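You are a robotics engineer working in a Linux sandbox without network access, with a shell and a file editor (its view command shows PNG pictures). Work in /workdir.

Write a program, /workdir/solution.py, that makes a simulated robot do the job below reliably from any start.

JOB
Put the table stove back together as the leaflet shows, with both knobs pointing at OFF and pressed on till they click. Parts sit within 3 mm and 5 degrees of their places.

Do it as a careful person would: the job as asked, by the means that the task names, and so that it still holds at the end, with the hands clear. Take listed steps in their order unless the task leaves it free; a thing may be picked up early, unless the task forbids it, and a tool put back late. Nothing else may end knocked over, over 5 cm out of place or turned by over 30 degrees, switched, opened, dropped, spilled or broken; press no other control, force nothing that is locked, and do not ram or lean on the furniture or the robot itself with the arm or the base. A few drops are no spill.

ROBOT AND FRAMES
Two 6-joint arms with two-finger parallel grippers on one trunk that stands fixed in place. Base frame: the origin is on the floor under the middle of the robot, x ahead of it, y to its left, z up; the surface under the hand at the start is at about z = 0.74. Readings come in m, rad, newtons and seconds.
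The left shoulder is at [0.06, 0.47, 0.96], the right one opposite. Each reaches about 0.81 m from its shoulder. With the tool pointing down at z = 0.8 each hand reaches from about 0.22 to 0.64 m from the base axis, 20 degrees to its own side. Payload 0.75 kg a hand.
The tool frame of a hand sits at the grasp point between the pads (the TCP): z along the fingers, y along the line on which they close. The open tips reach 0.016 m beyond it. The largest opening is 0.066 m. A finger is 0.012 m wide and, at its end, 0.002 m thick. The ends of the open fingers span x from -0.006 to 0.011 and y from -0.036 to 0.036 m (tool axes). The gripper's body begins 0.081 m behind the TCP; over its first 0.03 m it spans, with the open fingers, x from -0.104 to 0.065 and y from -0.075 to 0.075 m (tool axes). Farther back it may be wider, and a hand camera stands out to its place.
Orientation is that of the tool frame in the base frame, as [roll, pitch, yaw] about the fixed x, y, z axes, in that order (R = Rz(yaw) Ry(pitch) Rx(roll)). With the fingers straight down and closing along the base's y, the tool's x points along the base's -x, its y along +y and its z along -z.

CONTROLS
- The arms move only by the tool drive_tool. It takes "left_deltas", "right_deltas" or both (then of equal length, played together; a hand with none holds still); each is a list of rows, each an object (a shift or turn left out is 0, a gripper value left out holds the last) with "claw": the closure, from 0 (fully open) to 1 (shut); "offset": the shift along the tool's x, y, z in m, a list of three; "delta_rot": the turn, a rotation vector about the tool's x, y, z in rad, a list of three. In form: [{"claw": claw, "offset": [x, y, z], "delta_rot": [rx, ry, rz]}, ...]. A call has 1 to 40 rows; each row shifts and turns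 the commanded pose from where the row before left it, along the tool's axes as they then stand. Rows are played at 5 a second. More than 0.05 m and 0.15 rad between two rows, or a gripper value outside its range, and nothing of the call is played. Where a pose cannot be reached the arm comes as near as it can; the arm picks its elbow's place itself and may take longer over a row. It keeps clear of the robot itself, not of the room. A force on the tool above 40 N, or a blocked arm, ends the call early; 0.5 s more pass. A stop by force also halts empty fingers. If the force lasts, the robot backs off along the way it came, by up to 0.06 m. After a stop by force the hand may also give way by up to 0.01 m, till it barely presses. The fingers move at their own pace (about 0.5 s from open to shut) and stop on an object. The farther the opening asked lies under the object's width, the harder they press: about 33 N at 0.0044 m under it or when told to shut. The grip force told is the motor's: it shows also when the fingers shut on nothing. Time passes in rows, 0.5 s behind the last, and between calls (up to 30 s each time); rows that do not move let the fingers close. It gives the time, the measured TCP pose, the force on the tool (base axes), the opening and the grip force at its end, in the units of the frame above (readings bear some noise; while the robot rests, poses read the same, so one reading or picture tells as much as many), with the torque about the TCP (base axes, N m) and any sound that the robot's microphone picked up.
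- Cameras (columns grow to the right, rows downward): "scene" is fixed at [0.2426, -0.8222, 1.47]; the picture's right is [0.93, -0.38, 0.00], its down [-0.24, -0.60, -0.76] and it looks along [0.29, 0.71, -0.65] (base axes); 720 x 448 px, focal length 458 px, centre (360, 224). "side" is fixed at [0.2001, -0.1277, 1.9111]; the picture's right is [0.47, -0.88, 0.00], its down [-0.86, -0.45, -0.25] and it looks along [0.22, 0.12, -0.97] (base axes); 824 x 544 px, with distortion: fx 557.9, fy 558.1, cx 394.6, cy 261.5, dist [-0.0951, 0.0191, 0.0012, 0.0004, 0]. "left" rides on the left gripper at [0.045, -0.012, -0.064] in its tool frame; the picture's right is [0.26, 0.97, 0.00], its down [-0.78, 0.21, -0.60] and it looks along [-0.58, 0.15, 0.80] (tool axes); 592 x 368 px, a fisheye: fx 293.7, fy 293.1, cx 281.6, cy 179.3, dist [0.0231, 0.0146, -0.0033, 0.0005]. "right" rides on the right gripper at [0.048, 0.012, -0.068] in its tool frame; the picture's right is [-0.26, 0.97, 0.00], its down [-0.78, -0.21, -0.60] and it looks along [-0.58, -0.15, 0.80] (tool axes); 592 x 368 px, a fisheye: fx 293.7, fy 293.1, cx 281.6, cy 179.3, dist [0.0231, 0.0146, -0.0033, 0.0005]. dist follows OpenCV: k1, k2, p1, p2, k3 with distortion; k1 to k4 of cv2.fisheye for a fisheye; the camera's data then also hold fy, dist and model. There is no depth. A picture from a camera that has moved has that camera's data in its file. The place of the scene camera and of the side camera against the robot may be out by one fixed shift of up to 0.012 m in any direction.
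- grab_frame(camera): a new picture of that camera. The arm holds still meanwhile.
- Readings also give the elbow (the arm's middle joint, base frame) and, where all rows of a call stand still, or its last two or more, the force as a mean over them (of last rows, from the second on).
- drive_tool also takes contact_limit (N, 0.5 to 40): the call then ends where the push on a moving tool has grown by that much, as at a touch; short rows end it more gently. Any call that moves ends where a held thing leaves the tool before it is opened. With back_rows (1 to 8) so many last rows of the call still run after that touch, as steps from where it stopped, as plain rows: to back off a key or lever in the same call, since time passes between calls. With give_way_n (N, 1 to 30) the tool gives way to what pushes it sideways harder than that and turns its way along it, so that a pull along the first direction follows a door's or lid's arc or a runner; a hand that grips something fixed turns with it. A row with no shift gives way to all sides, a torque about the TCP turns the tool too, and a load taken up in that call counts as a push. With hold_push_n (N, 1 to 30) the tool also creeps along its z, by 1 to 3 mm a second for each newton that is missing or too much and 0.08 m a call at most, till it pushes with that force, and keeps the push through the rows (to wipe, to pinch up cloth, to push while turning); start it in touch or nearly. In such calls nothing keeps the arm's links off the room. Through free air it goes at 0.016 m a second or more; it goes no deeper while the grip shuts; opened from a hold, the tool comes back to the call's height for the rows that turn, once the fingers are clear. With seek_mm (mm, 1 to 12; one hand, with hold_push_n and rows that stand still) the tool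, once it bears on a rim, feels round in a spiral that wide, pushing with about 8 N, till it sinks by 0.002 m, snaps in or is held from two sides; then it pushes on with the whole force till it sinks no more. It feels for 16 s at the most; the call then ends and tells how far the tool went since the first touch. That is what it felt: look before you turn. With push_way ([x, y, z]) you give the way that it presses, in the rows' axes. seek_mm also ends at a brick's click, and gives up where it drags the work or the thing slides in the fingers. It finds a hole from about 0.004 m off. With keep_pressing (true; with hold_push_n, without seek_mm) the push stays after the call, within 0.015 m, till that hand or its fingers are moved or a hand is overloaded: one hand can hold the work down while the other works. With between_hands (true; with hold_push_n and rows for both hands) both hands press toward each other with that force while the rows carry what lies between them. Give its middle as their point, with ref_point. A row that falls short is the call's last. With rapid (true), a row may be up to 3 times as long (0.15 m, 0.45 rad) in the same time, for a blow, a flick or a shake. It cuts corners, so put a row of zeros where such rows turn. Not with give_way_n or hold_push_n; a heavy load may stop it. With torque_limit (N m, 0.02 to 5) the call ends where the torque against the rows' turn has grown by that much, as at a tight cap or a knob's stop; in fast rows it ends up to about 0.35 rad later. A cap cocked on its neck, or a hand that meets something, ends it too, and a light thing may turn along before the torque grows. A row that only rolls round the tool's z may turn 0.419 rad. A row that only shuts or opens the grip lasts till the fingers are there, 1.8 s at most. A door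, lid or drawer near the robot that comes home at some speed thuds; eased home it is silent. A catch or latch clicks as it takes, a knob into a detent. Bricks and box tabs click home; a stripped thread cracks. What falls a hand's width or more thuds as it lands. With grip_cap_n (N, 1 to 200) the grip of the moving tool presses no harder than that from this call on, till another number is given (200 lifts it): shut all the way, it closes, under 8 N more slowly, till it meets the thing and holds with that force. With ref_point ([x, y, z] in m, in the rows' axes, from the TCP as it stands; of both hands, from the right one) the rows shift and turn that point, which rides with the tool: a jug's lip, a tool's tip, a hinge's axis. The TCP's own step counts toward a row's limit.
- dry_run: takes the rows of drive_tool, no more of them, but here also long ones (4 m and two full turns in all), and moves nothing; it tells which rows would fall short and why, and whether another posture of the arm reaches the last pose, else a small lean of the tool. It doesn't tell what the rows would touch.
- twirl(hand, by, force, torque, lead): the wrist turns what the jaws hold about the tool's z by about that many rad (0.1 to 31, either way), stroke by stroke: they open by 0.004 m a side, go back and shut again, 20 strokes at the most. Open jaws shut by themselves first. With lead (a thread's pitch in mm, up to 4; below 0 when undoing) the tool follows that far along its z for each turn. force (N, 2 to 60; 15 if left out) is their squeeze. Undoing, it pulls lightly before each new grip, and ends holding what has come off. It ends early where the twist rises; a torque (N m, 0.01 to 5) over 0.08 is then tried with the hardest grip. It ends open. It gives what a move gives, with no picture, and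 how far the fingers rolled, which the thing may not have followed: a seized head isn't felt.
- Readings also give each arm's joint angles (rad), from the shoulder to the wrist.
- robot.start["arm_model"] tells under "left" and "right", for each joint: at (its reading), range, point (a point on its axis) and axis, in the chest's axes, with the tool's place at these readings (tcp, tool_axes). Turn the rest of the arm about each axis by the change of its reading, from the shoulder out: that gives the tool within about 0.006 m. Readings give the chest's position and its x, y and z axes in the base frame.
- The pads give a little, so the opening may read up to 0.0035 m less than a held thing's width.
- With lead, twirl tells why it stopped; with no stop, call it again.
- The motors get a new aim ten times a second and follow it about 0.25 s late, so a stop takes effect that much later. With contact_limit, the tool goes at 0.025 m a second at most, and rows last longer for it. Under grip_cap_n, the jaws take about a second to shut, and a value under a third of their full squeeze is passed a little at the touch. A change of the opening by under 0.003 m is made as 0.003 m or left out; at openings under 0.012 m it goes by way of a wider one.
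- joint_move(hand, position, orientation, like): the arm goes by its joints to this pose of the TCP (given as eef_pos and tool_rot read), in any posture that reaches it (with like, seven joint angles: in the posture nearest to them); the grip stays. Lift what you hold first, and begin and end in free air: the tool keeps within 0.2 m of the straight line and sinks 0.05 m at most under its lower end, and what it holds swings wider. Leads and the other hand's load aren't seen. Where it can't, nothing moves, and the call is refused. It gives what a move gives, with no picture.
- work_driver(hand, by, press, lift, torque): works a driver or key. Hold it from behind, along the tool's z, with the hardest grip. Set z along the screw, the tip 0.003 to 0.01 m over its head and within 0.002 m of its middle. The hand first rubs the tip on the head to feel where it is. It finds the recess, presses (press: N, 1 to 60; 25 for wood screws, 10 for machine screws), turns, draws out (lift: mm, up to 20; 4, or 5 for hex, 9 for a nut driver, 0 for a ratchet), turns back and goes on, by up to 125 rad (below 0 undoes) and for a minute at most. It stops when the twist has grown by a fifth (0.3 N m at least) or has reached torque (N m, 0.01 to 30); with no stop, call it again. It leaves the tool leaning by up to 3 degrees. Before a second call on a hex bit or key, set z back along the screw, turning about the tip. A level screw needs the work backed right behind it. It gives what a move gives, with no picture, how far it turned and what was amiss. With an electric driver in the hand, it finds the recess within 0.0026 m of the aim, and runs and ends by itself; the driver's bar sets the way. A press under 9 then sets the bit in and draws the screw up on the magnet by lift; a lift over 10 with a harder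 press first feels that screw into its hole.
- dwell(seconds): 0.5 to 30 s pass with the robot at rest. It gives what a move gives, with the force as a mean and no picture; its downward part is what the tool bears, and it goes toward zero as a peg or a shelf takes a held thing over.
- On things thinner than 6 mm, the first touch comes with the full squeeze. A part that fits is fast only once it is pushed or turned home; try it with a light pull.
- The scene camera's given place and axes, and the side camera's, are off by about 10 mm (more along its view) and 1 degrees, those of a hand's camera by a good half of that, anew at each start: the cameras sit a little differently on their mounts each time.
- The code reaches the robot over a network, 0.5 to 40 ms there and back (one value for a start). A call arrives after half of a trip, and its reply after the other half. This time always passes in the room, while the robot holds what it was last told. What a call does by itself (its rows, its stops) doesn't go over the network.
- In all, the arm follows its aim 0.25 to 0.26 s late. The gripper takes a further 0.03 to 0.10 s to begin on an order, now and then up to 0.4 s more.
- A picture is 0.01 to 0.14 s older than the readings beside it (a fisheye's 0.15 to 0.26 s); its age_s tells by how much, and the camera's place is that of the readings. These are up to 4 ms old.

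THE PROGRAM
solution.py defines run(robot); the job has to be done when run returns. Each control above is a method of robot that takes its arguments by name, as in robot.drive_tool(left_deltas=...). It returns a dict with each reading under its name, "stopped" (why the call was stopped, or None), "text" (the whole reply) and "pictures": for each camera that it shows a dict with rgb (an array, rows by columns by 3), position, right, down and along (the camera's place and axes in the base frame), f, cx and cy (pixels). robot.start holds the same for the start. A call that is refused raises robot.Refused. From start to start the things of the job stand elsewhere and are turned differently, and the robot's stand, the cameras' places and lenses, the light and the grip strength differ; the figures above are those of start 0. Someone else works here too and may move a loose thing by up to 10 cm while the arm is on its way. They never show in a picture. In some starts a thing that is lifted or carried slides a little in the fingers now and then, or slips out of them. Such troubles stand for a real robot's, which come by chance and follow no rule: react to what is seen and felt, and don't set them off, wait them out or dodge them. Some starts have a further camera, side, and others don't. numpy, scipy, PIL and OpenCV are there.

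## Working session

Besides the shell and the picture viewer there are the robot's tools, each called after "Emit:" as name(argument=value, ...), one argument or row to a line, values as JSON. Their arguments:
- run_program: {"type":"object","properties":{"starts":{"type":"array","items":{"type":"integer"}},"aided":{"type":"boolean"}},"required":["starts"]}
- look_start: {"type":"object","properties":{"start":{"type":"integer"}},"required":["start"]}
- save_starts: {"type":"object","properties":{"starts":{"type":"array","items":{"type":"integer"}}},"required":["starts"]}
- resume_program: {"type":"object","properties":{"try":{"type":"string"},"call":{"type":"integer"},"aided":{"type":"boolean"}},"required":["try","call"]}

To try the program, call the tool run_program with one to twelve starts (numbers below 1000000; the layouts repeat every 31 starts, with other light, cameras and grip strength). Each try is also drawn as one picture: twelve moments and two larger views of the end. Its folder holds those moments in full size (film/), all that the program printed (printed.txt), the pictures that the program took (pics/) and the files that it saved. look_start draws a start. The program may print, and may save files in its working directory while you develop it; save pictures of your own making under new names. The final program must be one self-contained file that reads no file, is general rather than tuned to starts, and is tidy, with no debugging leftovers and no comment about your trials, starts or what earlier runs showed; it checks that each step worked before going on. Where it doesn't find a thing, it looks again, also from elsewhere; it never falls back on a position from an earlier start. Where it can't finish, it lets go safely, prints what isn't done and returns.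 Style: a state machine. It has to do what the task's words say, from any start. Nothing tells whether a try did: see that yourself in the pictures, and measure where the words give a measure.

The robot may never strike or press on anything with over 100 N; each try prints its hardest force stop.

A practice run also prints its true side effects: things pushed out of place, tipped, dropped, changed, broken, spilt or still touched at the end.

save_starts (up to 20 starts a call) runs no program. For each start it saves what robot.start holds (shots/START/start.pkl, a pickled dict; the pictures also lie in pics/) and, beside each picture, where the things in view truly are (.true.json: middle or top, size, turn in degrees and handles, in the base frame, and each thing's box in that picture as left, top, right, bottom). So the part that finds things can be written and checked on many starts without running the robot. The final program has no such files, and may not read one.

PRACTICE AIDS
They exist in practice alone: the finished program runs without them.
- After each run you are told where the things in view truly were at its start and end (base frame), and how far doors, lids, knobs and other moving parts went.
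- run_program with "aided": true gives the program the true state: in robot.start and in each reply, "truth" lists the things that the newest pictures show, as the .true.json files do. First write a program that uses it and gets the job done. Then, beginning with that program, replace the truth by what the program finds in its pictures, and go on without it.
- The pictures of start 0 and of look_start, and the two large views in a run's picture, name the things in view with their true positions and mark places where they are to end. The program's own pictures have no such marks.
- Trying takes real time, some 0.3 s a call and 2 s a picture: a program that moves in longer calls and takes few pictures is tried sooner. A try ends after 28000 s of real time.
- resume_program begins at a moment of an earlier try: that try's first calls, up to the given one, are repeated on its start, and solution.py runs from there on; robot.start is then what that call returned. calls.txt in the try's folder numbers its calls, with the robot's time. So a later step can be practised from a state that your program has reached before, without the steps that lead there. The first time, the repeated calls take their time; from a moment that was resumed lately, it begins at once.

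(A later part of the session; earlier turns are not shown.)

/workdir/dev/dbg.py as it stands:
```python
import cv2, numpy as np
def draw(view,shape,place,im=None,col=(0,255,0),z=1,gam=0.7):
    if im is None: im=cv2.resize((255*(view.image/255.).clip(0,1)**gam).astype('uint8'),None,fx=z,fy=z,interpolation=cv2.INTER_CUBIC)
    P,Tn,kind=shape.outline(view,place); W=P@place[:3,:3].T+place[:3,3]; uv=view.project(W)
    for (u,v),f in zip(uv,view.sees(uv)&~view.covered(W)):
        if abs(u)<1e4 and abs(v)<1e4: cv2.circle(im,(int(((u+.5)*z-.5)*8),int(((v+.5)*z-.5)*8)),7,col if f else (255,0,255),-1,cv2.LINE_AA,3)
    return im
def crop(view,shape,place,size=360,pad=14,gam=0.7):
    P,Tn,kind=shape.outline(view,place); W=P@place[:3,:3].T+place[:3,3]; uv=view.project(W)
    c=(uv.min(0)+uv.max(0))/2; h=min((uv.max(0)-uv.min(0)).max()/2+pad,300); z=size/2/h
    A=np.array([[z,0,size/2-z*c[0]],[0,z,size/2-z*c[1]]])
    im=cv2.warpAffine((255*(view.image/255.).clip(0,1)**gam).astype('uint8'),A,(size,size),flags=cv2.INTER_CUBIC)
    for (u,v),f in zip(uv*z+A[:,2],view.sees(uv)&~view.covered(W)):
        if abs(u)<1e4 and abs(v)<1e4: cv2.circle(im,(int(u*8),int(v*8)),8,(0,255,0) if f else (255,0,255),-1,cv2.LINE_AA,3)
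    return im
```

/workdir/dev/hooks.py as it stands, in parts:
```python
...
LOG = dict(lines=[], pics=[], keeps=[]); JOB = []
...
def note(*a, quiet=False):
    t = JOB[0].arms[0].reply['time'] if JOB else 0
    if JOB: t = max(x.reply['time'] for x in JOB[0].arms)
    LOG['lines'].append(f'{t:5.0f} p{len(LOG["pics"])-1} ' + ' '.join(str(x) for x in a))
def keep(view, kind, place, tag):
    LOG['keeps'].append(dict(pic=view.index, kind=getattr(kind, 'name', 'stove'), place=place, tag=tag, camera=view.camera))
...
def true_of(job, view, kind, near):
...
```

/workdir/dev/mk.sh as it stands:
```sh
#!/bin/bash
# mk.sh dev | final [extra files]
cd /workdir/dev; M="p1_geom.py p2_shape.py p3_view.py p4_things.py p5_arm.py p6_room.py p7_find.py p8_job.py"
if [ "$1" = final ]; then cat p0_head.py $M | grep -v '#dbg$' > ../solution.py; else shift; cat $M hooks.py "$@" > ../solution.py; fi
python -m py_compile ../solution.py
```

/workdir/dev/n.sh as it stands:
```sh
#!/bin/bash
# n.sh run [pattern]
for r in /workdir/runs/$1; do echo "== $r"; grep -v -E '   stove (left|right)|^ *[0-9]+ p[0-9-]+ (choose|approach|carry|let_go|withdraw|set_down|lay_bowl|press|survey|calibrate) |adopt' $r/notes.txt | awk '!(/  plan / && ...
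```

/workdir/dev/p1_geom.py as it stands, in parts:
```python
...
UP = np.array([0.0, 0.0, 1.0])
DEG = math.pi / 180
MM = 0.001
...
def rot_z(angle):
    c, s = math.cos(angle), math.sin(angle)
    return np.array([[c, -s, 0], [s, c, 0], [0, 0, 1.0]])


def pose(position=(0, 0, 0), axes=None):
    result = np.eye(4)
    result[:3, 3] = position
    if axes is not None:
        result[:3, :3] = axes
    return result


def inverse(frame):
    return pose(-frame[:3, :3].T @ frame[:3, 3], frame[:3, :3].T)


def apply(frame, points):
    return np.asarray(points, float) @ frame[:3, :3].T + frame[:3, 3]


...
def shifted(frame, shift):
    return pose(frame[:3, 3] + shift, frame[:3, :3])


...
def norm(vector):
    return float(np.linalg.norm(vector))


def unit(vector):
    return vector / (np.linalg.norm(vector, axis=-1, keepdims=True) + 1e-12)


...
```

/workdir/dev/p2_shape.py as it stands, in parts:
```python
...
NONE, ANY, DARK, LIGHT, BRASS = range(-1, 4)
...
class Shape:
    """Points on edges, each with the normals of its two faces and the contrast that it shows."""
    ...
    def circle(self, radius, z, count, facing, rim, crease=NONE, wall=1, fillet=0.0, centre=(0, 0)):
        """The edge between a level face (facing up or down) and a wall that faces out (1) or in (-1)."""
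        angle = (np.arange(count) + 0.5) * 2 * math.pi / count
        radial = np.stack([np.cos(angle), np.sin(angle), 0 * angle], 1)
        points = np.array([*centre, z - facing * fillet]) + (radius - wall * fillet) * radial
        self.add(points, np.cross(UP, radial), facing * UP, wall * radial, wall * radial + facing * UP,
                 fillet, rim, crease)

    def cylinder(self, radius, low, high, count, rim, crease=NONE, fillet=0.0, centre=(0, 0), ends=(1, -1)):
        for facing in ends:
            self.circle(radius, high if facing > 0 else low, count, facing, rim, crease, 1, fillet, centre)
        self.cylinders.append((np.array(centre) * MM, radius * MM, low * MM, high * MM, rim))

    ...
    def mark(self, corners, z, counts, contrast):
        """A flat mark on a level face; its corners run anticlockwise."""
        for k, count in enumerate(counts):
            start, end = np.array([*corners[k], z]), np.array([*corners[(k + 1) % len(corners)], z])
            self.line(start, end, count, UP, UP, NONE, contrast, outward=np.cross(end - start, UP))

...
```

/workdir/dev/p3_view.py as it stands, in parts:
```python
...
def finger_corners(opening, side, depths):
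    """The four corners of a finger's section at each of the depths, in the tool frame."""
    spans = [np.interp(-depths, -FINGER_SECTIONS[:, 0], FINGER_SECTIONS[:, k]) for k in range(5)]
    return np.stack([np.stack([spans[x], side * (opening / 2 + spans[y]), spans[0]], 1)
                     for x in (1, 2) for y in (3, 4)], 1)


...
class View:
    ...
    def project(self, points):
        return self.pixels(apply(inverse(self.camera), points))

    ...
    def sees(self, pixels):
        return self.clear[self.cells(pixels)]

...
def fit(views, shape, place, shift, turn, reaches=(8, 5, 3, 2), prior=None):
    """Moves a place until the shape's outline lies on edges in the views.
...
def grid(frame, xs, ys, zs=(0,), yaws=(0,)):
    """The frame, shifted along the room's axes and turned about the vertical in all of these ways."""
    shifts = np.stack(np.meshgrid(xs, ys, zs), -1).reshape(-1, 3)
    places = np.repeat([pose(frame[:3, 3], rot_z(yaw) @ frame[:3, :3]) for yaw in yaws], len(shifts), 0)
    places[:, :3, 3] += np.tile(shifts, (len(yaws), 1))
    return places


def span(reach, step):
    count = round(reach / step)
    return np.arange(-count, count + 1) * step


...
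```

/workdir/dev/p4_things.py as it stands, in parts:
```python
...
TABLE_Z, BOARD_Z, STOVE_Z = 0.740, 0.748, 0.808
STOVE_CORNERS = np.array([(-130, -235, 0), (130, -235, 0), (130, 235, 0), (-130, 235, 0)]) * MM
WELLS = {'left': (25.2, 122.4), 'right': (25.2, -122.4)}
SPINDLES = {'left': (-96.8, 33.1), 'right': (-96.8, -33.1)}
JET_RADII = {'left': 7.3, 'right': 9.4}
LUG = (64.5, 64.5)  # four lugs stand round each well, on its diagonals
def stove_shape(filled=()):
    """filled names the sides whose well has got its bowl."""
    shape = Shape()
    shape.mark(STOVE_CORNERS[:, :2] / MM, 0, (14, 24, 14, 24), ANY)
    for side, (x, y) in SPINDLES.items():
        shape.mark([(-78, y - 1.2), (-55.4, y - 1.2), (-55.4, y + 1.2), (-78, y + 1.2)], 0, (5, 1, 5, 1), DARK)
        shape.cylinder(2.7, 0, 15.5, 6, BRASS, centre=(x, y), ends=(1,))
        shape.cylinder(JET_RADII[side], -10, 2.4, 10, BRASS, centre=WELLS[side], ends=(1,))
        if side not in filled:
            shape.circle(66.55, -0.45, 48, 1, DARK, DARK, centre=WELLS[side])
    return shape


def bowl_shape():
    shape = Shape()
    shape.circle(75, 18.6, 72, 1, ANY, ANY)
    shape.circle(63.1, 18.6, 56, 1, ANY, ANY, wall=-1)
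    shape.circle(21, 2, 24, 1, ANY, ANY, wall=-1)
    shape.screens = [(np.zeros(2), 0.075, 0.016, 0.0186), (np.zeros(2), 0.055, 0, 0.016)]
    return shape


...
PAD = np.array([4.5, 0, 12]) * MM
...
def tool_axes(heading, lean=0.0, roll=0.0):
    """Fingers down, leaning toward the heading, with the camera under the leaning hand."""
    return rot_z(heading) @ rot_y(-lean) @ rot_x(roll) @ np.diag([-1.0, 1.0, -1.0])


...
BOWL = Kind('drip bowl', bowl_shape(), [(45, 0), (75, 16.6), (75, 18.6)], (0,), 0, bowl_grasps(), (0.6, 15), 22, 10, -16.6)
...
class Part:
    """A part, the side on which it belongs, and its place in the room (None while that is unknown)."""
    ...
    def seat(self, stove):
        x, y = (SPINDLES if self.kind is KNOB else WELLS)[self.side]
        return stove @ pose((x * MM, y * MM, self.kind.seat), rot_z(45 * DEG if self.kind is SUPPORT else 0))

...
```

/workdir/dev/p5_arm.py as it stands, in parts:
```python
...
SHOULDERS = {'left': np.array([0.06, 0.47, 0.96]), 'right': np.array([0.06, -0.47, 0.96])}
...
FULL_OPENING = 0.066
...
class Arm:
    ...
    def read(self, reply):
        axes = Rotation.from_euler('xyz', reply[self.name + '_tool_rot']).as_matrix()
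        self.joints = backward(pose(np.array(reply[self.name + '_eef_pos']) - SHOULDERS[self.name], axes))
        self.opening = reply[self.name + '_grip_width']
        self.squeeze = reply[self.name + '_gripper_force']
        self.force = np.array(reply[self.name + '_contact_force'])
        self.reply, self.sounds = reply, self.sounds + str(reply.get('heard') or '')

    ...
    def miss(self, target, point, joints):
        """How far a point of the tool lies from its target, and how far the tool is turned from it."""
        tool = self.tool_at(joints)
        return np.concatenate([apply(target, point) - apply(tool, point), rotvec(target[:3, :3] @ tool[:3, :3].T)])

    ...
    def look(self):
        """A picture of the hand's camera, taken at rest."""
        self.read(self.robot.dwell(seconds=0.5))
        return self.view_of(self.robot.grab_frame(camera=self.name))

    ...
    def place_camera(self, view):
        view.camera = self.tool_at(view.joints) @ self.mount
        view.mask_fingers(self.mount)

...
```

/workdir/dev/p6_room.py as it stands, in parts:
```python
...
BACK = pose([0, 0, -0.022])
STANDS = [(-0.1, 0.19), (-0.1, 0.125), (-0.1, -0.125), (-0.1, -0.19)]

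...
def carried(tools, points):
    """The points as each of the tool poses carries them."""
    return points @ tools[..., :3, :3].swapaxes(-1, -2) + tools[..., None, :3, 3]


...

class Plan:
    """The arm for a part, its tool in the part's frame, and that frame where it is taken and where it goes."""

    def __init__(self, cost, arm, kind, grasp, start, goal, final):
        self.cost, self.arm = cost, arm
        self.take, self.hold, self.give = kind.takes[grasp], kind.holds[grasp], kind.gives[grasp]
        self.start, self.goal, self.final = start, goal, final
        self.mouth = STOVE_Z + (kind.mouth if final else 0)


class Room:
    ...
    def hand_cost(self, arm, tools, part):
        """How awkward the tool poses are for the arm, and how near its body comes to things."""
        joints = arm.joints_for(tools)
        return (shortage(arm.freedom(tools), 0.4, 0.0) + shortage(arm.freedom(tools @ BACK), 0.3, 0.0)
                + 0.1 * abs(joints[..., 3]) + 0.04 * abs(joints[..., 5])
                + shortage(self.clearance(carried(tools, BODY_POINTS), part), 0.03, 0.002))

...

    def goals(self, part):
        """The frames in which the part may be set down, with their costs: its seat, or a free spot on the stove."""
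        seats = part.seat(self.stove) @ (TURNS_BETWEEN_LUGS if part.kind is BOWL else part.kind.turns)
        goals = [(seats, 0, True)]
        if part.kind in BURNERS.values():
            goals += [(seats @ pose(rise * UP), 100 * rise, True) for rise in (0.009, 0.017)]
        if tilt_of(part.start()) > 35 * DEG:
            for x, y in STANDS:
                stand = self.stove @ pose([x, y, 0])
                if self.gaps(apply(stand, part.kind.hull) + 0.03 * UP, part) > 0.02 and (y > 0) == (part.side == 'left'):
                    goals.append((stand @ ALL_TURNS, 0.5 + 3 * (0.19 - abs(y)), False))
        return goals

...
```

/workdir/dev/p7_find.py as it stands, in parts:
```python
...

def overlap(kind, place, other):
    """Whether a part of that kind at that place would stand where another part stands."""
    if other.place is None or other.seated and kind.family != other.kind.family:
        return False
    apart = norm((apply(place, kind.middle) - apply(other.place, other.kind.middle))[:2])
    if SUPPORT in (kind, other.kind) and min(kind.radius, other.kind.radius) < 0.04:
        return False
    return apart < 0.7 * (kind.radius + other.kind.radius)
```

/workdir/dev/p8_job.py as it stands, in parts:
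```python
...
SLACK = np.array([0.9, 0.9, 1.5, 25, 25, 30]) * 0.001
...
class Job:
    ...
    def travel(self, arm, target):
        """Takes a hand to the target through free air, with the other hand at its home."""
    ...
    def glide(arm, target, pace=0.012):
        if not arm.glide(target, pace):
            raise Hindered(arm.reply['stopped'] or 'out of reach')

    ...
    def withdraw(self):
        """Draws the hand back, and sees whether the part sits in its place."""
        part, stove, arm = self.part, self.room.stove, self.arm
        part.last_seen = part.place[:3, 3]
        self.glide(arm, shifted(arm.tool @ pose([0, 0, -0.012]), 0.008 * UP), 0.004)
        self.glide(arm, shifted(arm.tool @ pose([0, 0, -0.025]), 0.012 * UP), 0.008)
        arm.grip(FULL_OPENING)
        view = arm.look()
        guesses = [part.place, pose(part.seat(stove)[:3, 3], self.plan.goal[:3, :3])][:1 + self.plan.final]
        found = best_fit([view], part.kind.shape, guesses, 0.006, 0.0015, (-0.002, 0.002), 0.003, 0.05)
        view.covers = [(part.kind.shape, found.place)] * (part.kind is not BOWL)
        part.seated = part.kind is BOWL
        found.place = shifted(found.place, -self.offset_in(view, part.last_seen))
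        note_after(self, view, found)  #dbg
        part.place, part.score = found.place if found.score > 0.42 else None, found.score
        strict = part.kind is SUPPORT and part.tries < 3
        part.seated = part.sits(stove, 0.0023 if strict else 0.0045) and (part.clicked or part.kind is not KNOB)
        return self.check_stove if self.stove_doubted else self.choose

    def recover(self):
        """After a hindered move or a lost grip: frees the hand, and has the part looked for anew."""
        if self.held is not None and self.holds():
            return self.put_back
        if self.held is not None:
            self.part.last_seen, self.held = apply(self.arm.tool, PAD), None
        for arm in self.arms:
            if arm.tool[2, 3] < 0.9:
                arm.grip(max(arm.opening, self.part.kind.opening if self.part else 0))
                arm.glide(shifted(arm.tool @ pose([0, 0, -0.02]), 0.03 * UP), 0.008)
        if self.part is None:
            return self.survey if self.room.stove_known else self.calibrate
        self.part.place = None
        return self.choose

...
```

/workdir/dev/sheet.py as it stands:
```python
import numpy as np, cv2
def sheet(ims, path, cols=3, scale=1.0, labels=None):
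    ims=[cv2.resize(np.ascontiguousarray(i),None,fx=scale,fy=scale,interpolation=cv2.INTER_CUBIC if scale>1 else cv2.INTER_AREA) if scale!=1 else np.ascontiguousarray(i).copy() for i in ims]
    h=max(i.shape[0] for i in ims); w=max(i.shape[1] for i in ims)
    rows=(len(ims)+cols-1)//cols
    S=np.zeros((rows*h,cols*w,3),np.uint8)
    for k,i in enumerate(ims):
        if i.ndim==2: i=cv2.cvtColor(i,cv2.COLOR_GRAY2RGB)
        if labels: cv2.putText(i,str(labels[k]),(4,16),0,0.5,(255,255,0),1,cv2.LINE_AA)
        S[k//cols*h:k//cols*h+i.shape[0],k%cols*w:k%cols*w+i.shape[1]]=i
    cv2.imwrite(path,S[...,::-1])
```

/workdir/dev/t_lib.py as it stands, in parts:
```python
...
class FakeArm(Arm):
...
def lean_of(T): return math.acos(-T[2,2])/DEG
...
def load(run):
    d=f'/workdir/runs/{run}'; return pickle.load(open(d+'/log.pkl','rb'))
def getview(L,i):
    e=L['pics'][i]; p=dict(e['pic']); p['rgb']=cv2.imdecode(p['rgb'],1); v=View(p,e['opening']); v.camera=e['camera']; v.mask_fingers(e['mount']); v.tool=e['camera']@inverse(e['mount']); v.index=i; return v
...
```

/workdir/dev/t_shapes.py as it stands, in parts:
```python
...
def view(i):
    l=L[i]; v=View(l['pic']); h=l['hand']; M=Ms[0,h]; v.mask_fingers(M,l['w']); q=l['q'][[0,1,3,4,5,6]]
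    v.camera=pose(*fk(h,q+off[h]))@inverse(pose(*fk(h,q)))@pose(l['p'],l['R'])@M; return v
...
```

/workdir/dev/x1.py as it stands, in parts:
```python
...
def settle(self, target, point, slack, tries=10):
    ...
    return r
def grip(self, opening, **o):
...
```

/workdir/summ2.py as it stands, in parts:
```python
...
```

Emit:
run_program(
  starts=[0],
  aided=true,
)

```text
start 0: the program ran to its end; ended at 561 s after 372 calls; force stops 0; side effects: none; picture: runs/026_start0/film.png
truly, at the start (base frame, m): table stove middle [0.51, 0.0, 0.782], turned -90.0 degrees; drip bowl middle [0.347, 0.428, 0.757], turned 95.0 degrees; pan support middle [0.583, 0.419, 0.767], turned 115.0 degrees; small burner middle [0.328, 0.196, 0.768], turned -175.0 degrees; small burner cap middle [0.281, 0.108, 0.755], turned -98.0 degrees; drip bowl middle [0.37, -0.421, 0.757], turned 103.0 degrees; pan support middle [0.645, -0.341, 0.767], turned -179.0 degrees; large burner middle [0.308, -0.199, 0.768], turned -23.0 degrees; large burner cap middle [0.315, -0.09, 0.755], turned -90.0 degrees; stove knob middle [0.315, 0.031, 0.762], turned -125.0 degrees; stove knob middle [0.315, -0.031, 0.762], turned -55.0 degrees; narrow white board middle [0.315, 0.0, 0.744], turned -90.0 degrees; long grey board middle [0.488, -0.358, 0.744], turned -90.0 degrees
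truly, at the end (base frame, m): table stove middle [0.511, 0.0, 0.782], turned -90.0 degrees; drip bowl middle [0.534, 0.122, 0.8], turned -1.0 degrees; pan support middle [0.583, 0.419, 0.767], turned 115.0 degrees; small burner middle [0.328, 0.196, 0.768], turned -175.0 degrees; small burner cap middle [0.281, 0.108, 0.755], turned -98.0 degrees; drip bowl middle [0.536, -0.12, 0.8], turned 5.0 degrees; pan support middle [0.645, -0.341, 0.767], turned -179.0 degrees; large burner middle [0.308, -0.199, 0.768], turned -23.0 degrees; large burner cap middle [0.315, -0.09, 0.755], turned -90.0 degrees; stove knob middle [0.315, 0.031, 0.762], turned -125.0 degrees; stove knob middle [0.315, -0.031, 0.762], turned -55.0 degrees; stove leaflet middle [0.775, 0.024, 0.873], turned -87.0 degrees; long grey board middle [0.488, -0.358, 0.744], turned -90.0 degrees; narrow white board middle [0.315, 0.0, 0.744], turned -90.0 degrees; long white board middle [0.462, 0.403, 0.744], turned -97.0 degrees; white cake box right front ear middle [0.361, 0.649, 0.741], turned to -0.0 degrees (shut 90.0, open 0.0)
truly, parts that move: white cake box right side turns from 90 (shut) to 0 (open) degrees: -0 at the start, -0 to -0 on the way, -0 at the end; white cake box right back ear turns from 90 (shut) to 0 (open) degrees: 0 at the start, 0 to 0 on the way, 0 at the end; white cake box right front ear turns from 90 (shut) to 0 (open) degrees: -0 at the start, -0 to -0 on the way, -0 at the end; white cake box inner wall turns from 90 (shut) to 0 (open) degrees: -0 at the start, -0 to -0 on the way, -0 at the end
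right drip bowl: stopped in row 10 (right hand): the arm was blocked; the commanded pose is now the measured one
tries [1, 1, 0, 0, 0, 0, 0, 0, 0, 0] cpu 60
```

```bash
cd /workdir/dev; python t_play.py 026_start0;  ./n.sh '026_start0' 'drag' | head -6
```

```text
left centre [ 0.98 -0.13]
[[ 3.7  -0.75  3.   -1.    0.6   0.92  2.79]
 [ 3.7  -0.65  3.   -1.    0.57  0.89  2.78]
 [-0.62  1.55 -2.    2.    0.64  0.92  2.32]
 [ 2.4  -3.24  1.   -3.    0.62  0.87  3.42]
 [ 0.92  3.36  0.    3.    0.66  0.88  3.49]
 [-2.01 -1.8  -3.   -2.    0.59  0.86  3.42]
 [ 3.93  1.4   3.    1.    0.62  0.89  3.33]
 [-2.13 -0.06 -3.    0.    0.62  0.86  3.11]
 [ 2.53 -2.09  2.   -2.    0.63  0.88  2.5 ]
 [ 1.73  2.08  1.    2.    0.69  0.89  2.34]
 [ 1.68 -3.33  1.   -3.    0.61  0.87  3.28]
 [ 2.79  3.02  2.    3.    0.53  0.86  3.63]
 [-2.19 -0.23 -3.    0.    0.68  0.92  3.17]]
right centre [0. 0.]
[[ 0.34  1.99 -1.    2.    0.69  0.89  2.02]]
== /workdir/runs/026_start0
p30 drag [10. 0.] [1.8 5.2 -1.3] [-12.4 5.6 8.]
p31 drag [-8.7 5.] [-2.6 2.4 -2.9] [6. -4.5 2.8]
p32 drag [5. -8.7] [0.5 -0.7 -0.9] [-12.6 11. 4.8]
p33 drag [0. 10.] [-0.7 4.3 -3.3] [-4.5 -2.9 6.1]
p34 drag [-5. -8.7] [-3.1 -3.3 0.] [-6.6 9.5 3.1]
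```

```bash
cd /workdir/dev
cat > t_model.py <<'E'
exec(open('/workdir/dev/t_lib.py').read())
np.set_printoptions(precision=2)
views=[]
for run in sorted(glob.glob('runs/02[23]_start*')):
    L=load(run.split('/')[1])
    for i in range(2,12):
        v=getview(L,i); e=L['pics'][i]; a=FakeArm(e['arm'],L['arms'][e['arm']][0]); a.mount=L['arms'][e['arm']][1]; v.joints=e['joints']; a.place_camera(v)
        f=fit([v],stove_shape(),L['pics'][12]['stove'],.004,.01)
        if f.quality>.8 and f.met>100: v.camera=inverse(f.place)@v.camera; views.append(v)
print(len(views))
def test(name,S,free=(.003,.003,.003)):
    f=fit(views,S,np.eye(4),free,1e-5,(4,3,2,2)); print(name,f.place[:3,3]*1000,f'{f.quality:.2f}/{f.met}')
C=STOVE_CORNERS[:,:2]/MM
for k,n in enumerate(('right','back','left','front')):
    S=Shape(); S.mark(C,0,[20*(j==k) for j in range(4)],ANY); test(n,S); test(n+' z fixed',S,(.003,.003,1e-6))
for side,(x,y) in SPINDLES.items():
    S=Shape(); S.mark([(-78, y - 1.2), (-55.4, y - 1.2), (-55.4, y + 1.2), (-78, y + 1.2)], 0, (5, 1, 5, 1), DARK); test('mark',S)
    S=Shape(); S.cylinder(2.7, 0, 15.5, 6, BRASS, centre=(x, y), ends=(1,)); test('spindle',S)
    S=Shape(); S.cylinder(JET_RADII[side], -10, 2.4, 10, BRASS, centre=WELLS[side], ends=(1,)); test('jet',S)
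    S=Shape(); S.circle(66.55, -0.45, 48, 1, DARK, DARK, centre=WELLS[side]); test('well',S)
E
OMP_NUM_THREADS=4 python t_model.py
```

```text
81
right [ 0.   -0.02  0.35] 0.84/697
right z fixed [-0.   -0.04  0.  ] 0.85/706
back [-0.84 -0.    0.53] 0.90/1022
back z fixed [-0.09  0.    0.  ] 0.90/1017
left [-0.    0.16 -0.14] 0.87/750
left z fixed [-0.01  0.17 -0.  ] 0.88/757
front [ 0.22  0.01 -0.4 ] 0.86/674
front z fixed [-0.01 -0.   -0.  ] 0.86/674
mark [-0.21 -0.12  0.4 ] 0.86/750
spindle [ 0.04  0.04 -0.45] 0.98/659
jet [ 0.18 -0.24 -1.4 ] 0.97/756
well [-0.01 -0.01  0.01] 0.99/2908
mark [ 0.01 -0.1   0.24] 0.83/710
spindle [ 0.09  0.06 -0.34] 0.99/669
jet [ 0.29  0.01 -1.45] 0.95/780
well [-0.08 -0.07  0.17] 0.97/2836
```

```bash
cd /workdir/dev; cat > t_model2.py <<'E'
exec(open('/workdir/dev/t_model.py').read().split("C=STOVE_CORNERS")[0])
for side in WELLS:
    for r,fil in itertools.product((-.4,0,.4),(0,1)):
        S=Shape(); S.cylinder(JET_RADII[side]+r, -10, 1, 10, BRASS, centre=WELLS[side], ends=(1,),fillet=fil); test(f'jet {side} {r} {fil}',S,(1e-6,1e-6,.003))
ims=[]
for v in sorted(views,key=lambda v:norm(v.camera[:3,3]-[.025,.122,0]))[:24:4]+sorted(views,key=lambda v:norm(v.camera[:3,3]-[.025,-.122,0]))[:24:4]:
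    side='left' if v.camera[1,3]>0 else 'right'
    S=Shape(); S.cylinder(JET_RADII[side], -10, 1, 10, BRASS, centre=WELLS[side], ends=(1,)); ims.append(crop(v,S,np.eye(4),250,14))
sheet(ims,'/tmp/a.png',cols=6)
E
OMP_NUM_THREADS=4 python t_model2.py
```

```text
81
jet left -0.4 0 [ 0.   -0.    0.44] 0.94/736
jet left -0.4 1 [ 0.   -0.    0.93] 0.94/735
jet left 0 0 [ 0.   -0.    0.12] 0.96/745
jet left 0 1 [ 0.   -0.    0.61] 0.96/752
jet left 0.4 0 [ 0.   -0.   -0.22] 0.90/704
jet left 0.4 1 [ 0.   -0.    0.27] 0.91/710
jet right -0.4 0 [0.   0.   0.36] 0.97/797
jet right -0.4 1 [0.   0.   0.83] 0.98/800
jet right 0 0 [ 0.   -0.    0.06] 0.95/779
jet right 0 1 [ 0.   -0.    0.53] 0.95/780
jet right 0.4 0 [ 0.   -0.   -0.24] 0.87/715
jet right 0.4 1 [ 0.   -0.    0.24] 0.88/726
```

View /tmp/a.png

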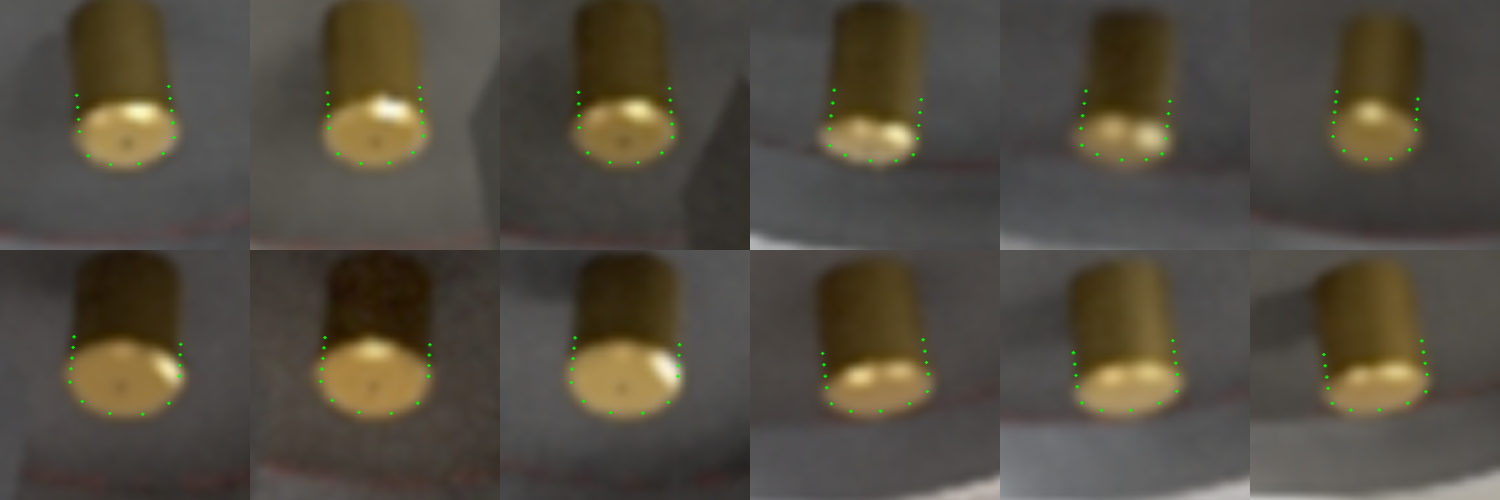

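```bash
cd /workdir/dev; sed -i "s/JET_RADII = {'left': 7.3, 'right': 9.4}/JET_RADII = {'left': 7.1, 'right': 9.1}/; s/shape.cylinder(JET_RADII\[side\], -10, 2.4, 10, BRASS, centre=WELLS\[side\], ends=(1,))/shape.cylinder(JET_RADII[side], -12, 2, 14, BRASS, fillet=1.5, centre=WELLS[side], ends=(1,))/; s/shape.cylinder(2.7, 0, 15.5, 6/shape.cylinder(2.7, 0, 15.1, 6/" p4_things.py
cat > t_bowl.py <<'E'
exec(open('/workdir/dev/t_lib.py').read())
np.set_printoptions(precision=2)
rows=[];views=[]
for run in sorted(glob.glob('runs/02[1-46]_start*')):
    L=load(run.split('/')[1])
    for k in [k for k in L['keeps'] if k['kind']=='drip bowl' and k['tag'] in('after','mleft')]:
        e=L['pics'][k['pic']]; v=getview(L,k['pic']); S=e['stove']; side='left' if apply(inverse(S),k['place'][:3,3])[1]>0 else 'right'; part=Part(BOWL,side)
        st=[t for t in e['truth'] if t['name']=='table stove'][0]; T=pose([*st['centre'][:2],STOVE_Z],rot_z((st['yaw']+90)*DEG))
        if norm(T[:2,3]-[t for t in L['pics'][3]['truth'] if t['name']=='table stove'][0]['centre'][:2])>.003: continue
        t=min((apply(inverse(T),t['centre'])*1000-(26,122.4*(1 if side=='left' else -1),0) for t in e['truth'] if t['name']=='drip bowl'),key=norm)[:2]
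        s=fit([v],stove_shape(('left','right') if side=='right' or k['tag']=='mleft' else ('left',)),S,0.0013,0.004); seat=part.seat(s.place)
        b=max((fit([v],BOWL.shape,shifted(seat,np.array([dx,dy,0])),(.003,.003,.0001),.0005,(5,4,3,2,2)) for dx in(-.002,0,.002) for dy in(-.002,0,.002)),key=lambda f:f.met)
        m=(inverse(seat)@b.place)[:2,3]*1000; d=apply(inverse(seat),v.camera[:3,3]); u=-unit(d[:2]); err=m-t
        rows.append([err@u,np.cross(u,err),*t,math.atan2(norm(d[:2]),d[2])/DEG,b.quality,s.quality,s.met,k['tag']=='mleft',side=='left'])
        w=getview(L,k['pic']); w.camera=inverse(seat@pose([*t/1000,0]))@v.camera; views.append(w)
R=np.array(rows)
for sel in (R[:,8]==0,R[:,8]==1): print(sel.sum(),'mean',R[sel].mean(0),'\n sd',R[sel].std(0))
print(R[np.argsort(-np.hypot(R[:,0],R[:,1]))[:5]])
for r,z,n,w in ((75,18.6,72,1),(63.1,18.6,56,-1),(21,2,24,-1)):
    for dr in (-.5,0,.5):
        S=Shape(); S.circle(r+dr,z,n,1,ANY,ANY,wall=w); f=fit(views,S,np.eye(4),(1e-6,1e-6,.003),1e-5,(4,3,2,2)); print(r+dr,f'{f.place[2,3]*1000:.2f} {f.quality:.2f}',end=' | ')
    print()
E
OMP_NUM_THREADS=4 python t_bowl.py 2>&1 | grep -v -i deprec
```

```text
  rows.append([err@u,np.cross(u,err),*t,math.atan2(norm(d[:2]),d[2])/DEG,b.quality,s.quality,s.met,k['tag']=='mleft',side=='left'])
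34 mean [-0.25 -0.29  0.68  0.52 45.94  0.73  0.89 70.79  0.    0.5 ] 
 sd [ 0.59  0.84  1.49  1.51  3.69  0.08  0.05 40.34  0.    0.5 ]
13 mean [ 0.77  0.64  0.38 -0.48 18.8   0.62  0.72 36.69  1.    1.  ] 
 sd [0.3  0.23 2.27 2.06 0.35 0.03 0.02 2.3  0.   0.  ]
[[ -0.76  -2.01  -2.     2.4   43.06   0.75   0.83  38.     0.     0.  ]
 [  0.22  -1.82  -1.     2.4   41.61   0.6    0.76  34.     0.     0.  ]
 [ -0.86  -1.39   0.     2.4   41.81   0.75   0.82  32.     0.     0.  ]
 [ -1.49   0.59   3.    -0.4   50.7    0.72   0.95 130.     0.     1.  ]
 [  1.32   0.51   1.    -3.4   18.89   0.63   0.72  36.     1.     1.  ]]
74.5 0.50 0.42 | 75 0.44 0.47 | 75.5 -0.05 0.47 | 
62.6 1.12 0.53 | 63.1 0.72 0.59 | 63.6 0.40 0.73 | 
20.5 -0.39 0.64 | 21 -0.27 0.64 | 21.5 -0.27 0.48 | 
```

```bash
cd /workdir/dev; cat > t_bowl2.py <<'E'
exec(open('/workdir/dev/t_bowl.py').read().split('R=np.array(rows)')[0])
# re-centre the views on their own bowl fit, then profile the edges radially
for w in views:
    b=max((fit([w],BOWL.shape,pose([dx,dy,0]),(.002,.002,.0001),.0005,(4,3,2,2)) for dx in(-.001,.001) for dy in(-.001,.001)),key=lambda f:f.met); w.camera=inverse(b.place)@w.camera
for z,r0 in ((18.6,75),(18.6,63.5),(2,21)):
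    print('r',r0)
    for name,sel in (('near',lambda c:c>.7),('side',lambda c:abs(c)<.35),('far',lambda c:c<-.7)):
        o=[]
        for w in views:
            a=np.arange(0,2*np.pi,.06); rad=np.c_[np.cos(a),np.sin(a),0*a]; c=rad@unit(w.camera[:3,3]*[1,1,0]); rad=rad[sel(c)]
            dr=np.arange(-4,4.1,.25); P=(rad[:,None]*(r0+dr)[None,:,None]+z*UP)*MM; px=w.project(P).astype(np.float32); ok=w.sees(px).all(1)
            if ok.sum()>2:
                g=cv2.remap(w.image,px[ok],None,cv2.INTER_LINEAR).mean(-1); o.append(abs(g[:,2:]-g[:,:-2]).mean(0))
        m=np.mean(o,0); pk=[(float(r0+dr[1:-1][i]),round(float(m[i]),1)) for i in range(1,len(m)-1) if m[i]>m[i-1] and m[i]>=m[i+1]]
        print('  ',name,len(o),pk)
sheet([crop(w,BOWL.shape,np.eye(4),620,10) for w in (views[3],views[8],views[-3])],'/tmp/a.png',cols=3)
E
OMP_NUM_THREADS=4 python t_bowl2.py 2>&1 | grep -v -i -E 'deprec|rows.append'
```

```text
r 75
   near 38 [(75.0, 9.9), (76.0, 7.0)]
   side 47 [(72.75, 0.4), (75.0, 2.5)]
   far 47 [(75.5, 1.2)]
r 63.5
   near 46 [(60.0, 1.2), (63.75, 8.1), (66.0, 0.4)]
   side 47 [(61.25, 11.1), (63.5, 16.2)]
   far 47 [(64.0, 8.0)]
r 21
   near 47 [(21.0, 15.4)]
   side 47 [(20.5, 20.9)]
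   far 47 [(20.5, 8.9)]
```

View /tmp/a.png

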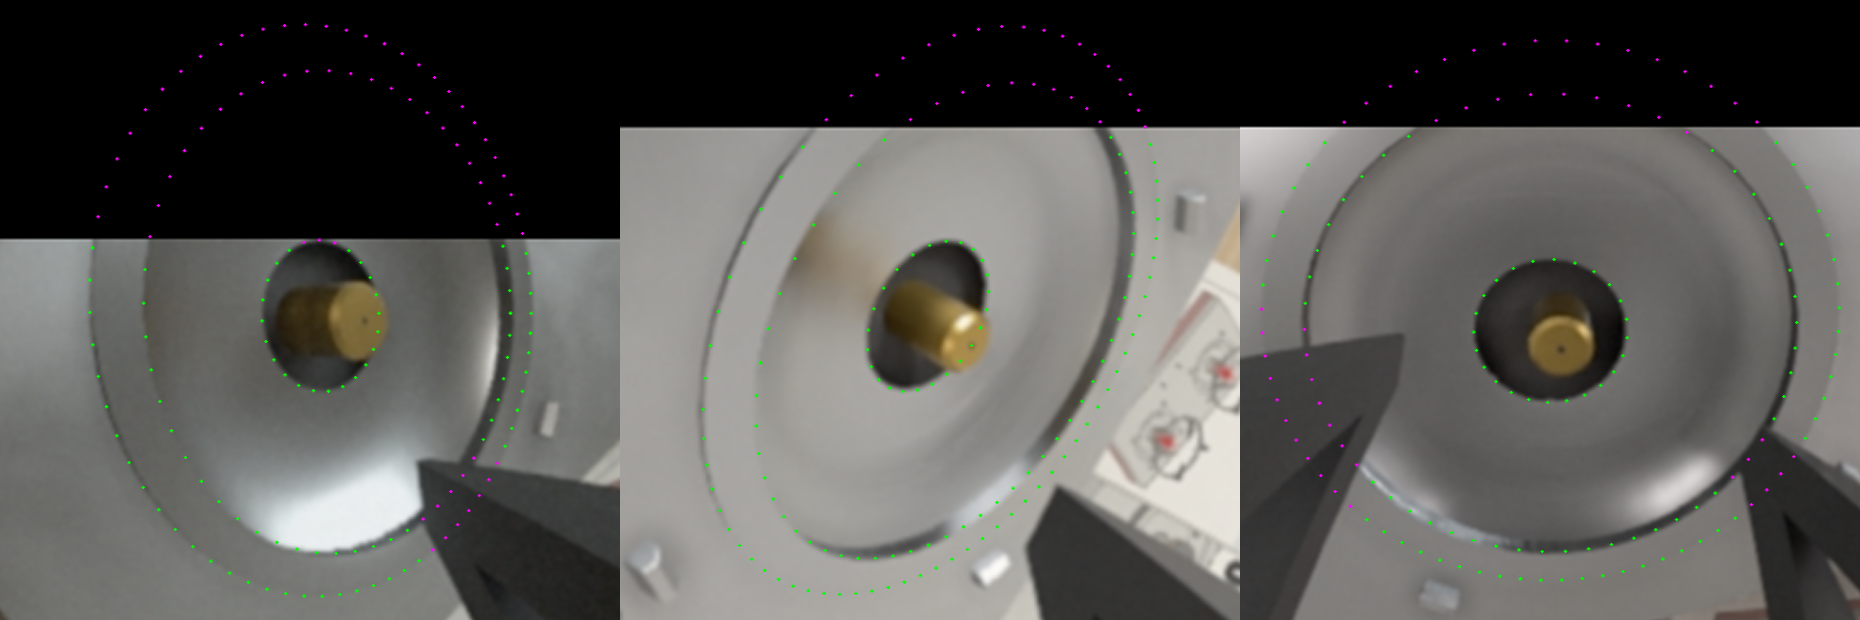

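```bash
cd /workdir/dev; sed -i 's/shape.circle(63.1, 18.6, 56/shape.circle(63.6, 18.6, 56/; s/shape.circle(21, 2, 24/shape.circle(20.7, 2, 28/' p4_things.py
python - <<'E'
s=open('t_bowl.py').read()
a=s.index("        s=fit([v],stove_shape"); b=s.index("        m=(inverse(seat)")
s=s[:a]+'''        seat=part.seat(S)
        b=max((fit([v],BOWL.shape,shifted(seat,np.array([dx,dy,0])),(.003,.003,.0015),.002,(5,4,3,2,2)) for dx in(-.002,0,.002) for dy in(-.002,0,.002)),key=lambda f:f.met)
        J=Shape(); J.cylinder(JET_RADII[side], -12, 2, 24, BRASS, fillet=1.5, ends=(1,))
        top=pose(b.place[:3,3]-BOWL.seat*UP,S[:3,:3])
        s=max((fit([v],J,shifted(top,np.array([dx,dy,0])),(.003,.003,.00001),.00001,(5,4,3,2,2)) for dx in(-.002,0,.002) for dy in(-.002,0,.002)),key=lambda f:f.met)
        seat=shifted(s.place,BOWL.seat*UP)
'''+s[b:]
s=s[:s.index('for r,z,n,w in')].replace('np.cross(u,err)','u[0]*err[1]-u[1]*err[0]').replace('122.4','122.0')
open('t_bowl3.py','w').write(s)
E
OMP_NUM_THREADS=4 python t_bowl3.py
```

```text
34 mean [ 0.18 -0.23  0.68  0.52 45.88  0.8   0.85 19.03  0.    0.5 ] 
 sd [0.45 0.47 1.49 1.25 3.71 0.06 0.08 1.76 0.   0.5 ]
13 mean [-0.39 -0.14  0.38 -0.08 19.12  0.84  0.65 14.38  1.    1.  ] 
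 sd [0.23 0.58 2.27 2.06 0.31 0.02 0.02 0.62 0.   0.  ]
[[ 1.06 -1.12 -1.    2.   41.51  0.75  0.7  16.    0.    0.  ]
 [ 0.   -1.4  -2.    2.   42.94  0.86  0.86 19.    0.    0.  ]
 [-0.58  1.2  -3.   -2.   19.35  0.82  0.65 15.    1.    1.  ]
 [ 0.99 -0.66  1.    1.   49.27  0.84  0.86 19.    0.    1.  ]
 [-0.93  0.66  3.    2.   51.47  0.81  0.86 19.    0.    1.  ]]
```

```bash
cd /workdir/dev; python - <<'E'
def sub(f,a,b,n=1):
    s=open(f).read(); assert s.count(a)>=1,(f,a); open(f,'w').write(s.replace(a,b) if n==0 else s.replace(a,b,n))
sub('p4_things.py','''def bowl_shape():''','''def jet_shape(side):
    shape = Shape()
    shape.cylinder(JET_RADII[side], -12, 2, 24, BRASS, fillet=1.5, ends=(1,))
    return shape


def bowl_shape():''')
sub('p4_things.py',"LUG = (","BOWL_WALL = np.array([(2, 45), (14, 58.5), (18.6, 62)]) * MM  # heights and radii of its inside\nLUG = (")
sub('p6_room.py','''class Plan:''','''def driven_to(tools, seat, way):
    """How far along the way, from its seat, the shut fingers inside a bowl make it stand at least."""
    points = carried(tools, SHUT_TIPS) - seat[:3, 3]
    radii = np.interp(points[..., 2], *BOWL_WALL.T, right=1)
    return (points @ way - np.sqrt(np.maximum(radii ** 2 - (points @ np.cross(UP, way)) ** 2, 0))).max(-1)


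class Plan:''')
sub('p6_room.py',"STANDS = [","SHUT_TIPS = np.concatenate([finger_corners(0, side, np.arange(16, 0, -0.25) * MM).reshape(-1, 3) for side in (1, -1)])\nSTANDS = [")
sub('p6_room.py','''    def goals(self, part):''','''    def push(self, arm, part, offset):
        """The way in which to push a bowl that is so far off its seat, and the tool's pose at the end of the push."""
        seat, pushes = part.seat(self.stove), []
        x, y, _ = seat[:3, 3] - SHOULDERS[arm.name]
        for turn in span(45 * DEG, 15 * DEG):
            way = rot_z(turn) @ unit(-offset)
            tools = np.array([pose(seat[:3, 3] + 0.055 * way, tool_axes(math.atan2(y, x) + heading, lean))
                              for heading in span(45 * DEG, 15 * DEG) for lean in np.arange(0, 56, 5) * DEG])
            tips = carried(tools, SHUT_TIPS)
            tools[:, :3, 3] += seat[:3, 3] + 0.055 * way + 0.013 * UP - tips[range(len(tools)), tips[..., 2].argmin(1)]
            tools[:, :3, 3] -= driven_to(tools, seat, way)[:, None] * way
            costs = (self.hand_cost(arm, tools, part) + 4 * turn ** 2
                     + 700 * abs(driven_to(pose(0.001 * UP) @ tools, seat, way)))
            pushes.append((costs.min(), way, tools[costs.argmin()]))
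        cost, way, tool = min(pushes, key=lambda push: push[0])
        note(f'  push cost {cost:.1f} lean {math.acos(-tool[2,2])/DEG:.0f} way', way[:2] * 10)  #dbg
        return (way, tool) if cost < 8 else None

    def goals(self, part):''')
sub('p7_find.py','''def overlap(''','''def bowl_offset(view, part, stove):
    """How far a bowl in its well is from the jet's axis, or None where the view does not show both."""
    def near(shape, place, rise, turn):
        return max((fit([view], shape, start, (0.003, 0.003, rise), turn, (5, 4, 3, 2, 2))
                    for start in grid(place, span(0.002, 0.002), span(0.002, 0.002))), key=lambda found: found.met)

    bowl = near(BOWL.shape, part.seat(stove), 0.0015, 0.002)
    jet = near(jet_shape(part.side), pose(bowl.place[:3, 3] - BOWL.seat * UP), 1e-5, 1e-5)
    note(f'  bowl q{bowl.quality:.2f}/{bowl.met} jet q{jet.quality:.2f}/{jet.met}', (bowl.place[:3, 3] - jet.place[:3, 3])[:2] * 1000, (jet.place[:3, 3] + BOWL.seat * UP - part.seat(stove)[:3, 3]) * 1000, true_of(JOB[0], view, BOWL, part.seat(stove))); keep(view, BOWL, bowl.place, 'bowl')  #dbg
    if bowl.quality > 0.5 and jet.quality > 0.5 and jet.met > 7:
        return (bowl.place[:3, 3] - jet.place[:3, 3]) * [1, 1, 0]
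    return None


def overlap(''')
sub('p8_job.py',"        return self.check_stove if self.stove_doubted else self.choose\n","        return self.check_stove if self.stove_doubted else self.choose\n")
sub('p8_job.py','''    def recover(self):''','''    def centre_bowl(self):
        """The bowl has play in its well: pushes it to the middle with the shut fingers, and looks again."""
        part, arm, stove = self.part, self.arm, self.room.stove
        watch, seat = arm.tool, part.seat(stove)
        for extra in np.arange(-0.6, 2, 0.5) * MM:
            offset = bowl_offset(arm.look(), part, stove)
            push = self.room.push(arm, part, offset) if offset is not None and norm(offset) > 0.0019 else None
            if push is None:
                break
            way, tool = push
            arm.grip(0)
            self.travel(arm, shifted(tool, 0.03 * UP - 0.012 * way))
            self.glide(arm, shifted(tool, -0.012 * way), 0.008)
            arm.settle(shifted(tool, -0.009 * way), PAD, 2 * SLACK, 2)
            o = f'  pushing {extra * 1000:.1f}'  #dbg
            for step in range(8):
                short = extra - driven_to(arm.tool, seat, way)
                o += f' {driven_to(arm.tool, seat, way) * 1000:.1f}'  #dbg
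                if short < 0.0007:
                    break
                self.glide(arm, shifted(tool, (extra - 0.35 * min(short, 0.009) + 0.0004 * step) * way), 0.002)
            note(o, arm.miss(tool, PAD, arm.joints)[:3] * -1000); LOG.setdefault('pushes', []).append((way, arm.tool, seat, offset, len(LOG['pics'])))  #dbg
            self.glide(arm, shifted(arm.tool, -0.015 * way), 0.005)
            self.glide(arm, shifted(arm.tool, 0.03 * UP), 0.008)
            self.travel(arm, watch)
            arm.grip(FULL_OPENING)
        return self.choose

    def recover(self):''')
sub('p8_job.py',"        return self.check_stove if self.stove_doubted else self.choose\n","        if self.stove_doubted:\n            return self.check_stove\n        return self.centre_bowl if part.kind is BOWL and part.seated else self.choose\n")
E
cat > x3.py <<'E'

_choose = Job.choose
def choose(self):
    return None if self.room.parts[0].seated and self.room.parts[1].seated else _choose(self)
Job.choose = choose
_centre, _off, _driven = Job.centre_bowl, bowl_offset, driven_to
def centre_bowl(self):
    """alternate pushes; each aims 1 mm past the middle"""
    global bowl_offset
    rng = np.random.default_rng(len(LOG['pics']))
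    def off(view, part, stove):
        o = _off(view, part, stove); LOG.setdefault('offs', {})[view.index] = o
        return None if o is None else 0.003 * unit(o + rng.normal(size=3) * [.0004, .0004, 0])
    bowl_offset = off
    _centre(self); _centre(self); off(self.arm.look(), self.part, self.room.stove)
    return self.choose
Job.centre_bowl = centre_bowl
E
./mk.sh dev x3.py
cat > t_push.py <<'E'
exec(open('/workdir/dev/t_lib.py').read())
for run in sorted(glob.glob('runs/'+sys.argv[1]+'_start*')):
    L=load(run.split('/')[1]); print(run)
    for way,tool,seat,_,i in L.get('pushes',[]):
        a,b=L['offs'].get(i-1),L['offs'].get(i)
        if a is None or b is None: print('none'); continue
        hd=unit(tool[:3,2]*[1,1,0]-tool[:3,0]*[1,1,0]); low=(carried(tool,SHUT_TIPS)-seat[:3,3])[:,2].min(); side=np.cross(UP,way)
        print(f'{L["pics"][i]["arm"][0]} lean {lean_of(tool):2.0f} ang {math.atan2(np.cross(hd,way)[2],hd@way)/DEG:4.0f} low {low*1000:.1f} pred {driven_to(tool,seat,way)*1000:4.1f} | {a@way*1000:4.1f} -> {b@way*1000:4.1f} side {(b-a)@side*1000:4.1f}')
E
```

```text
(no output)
```

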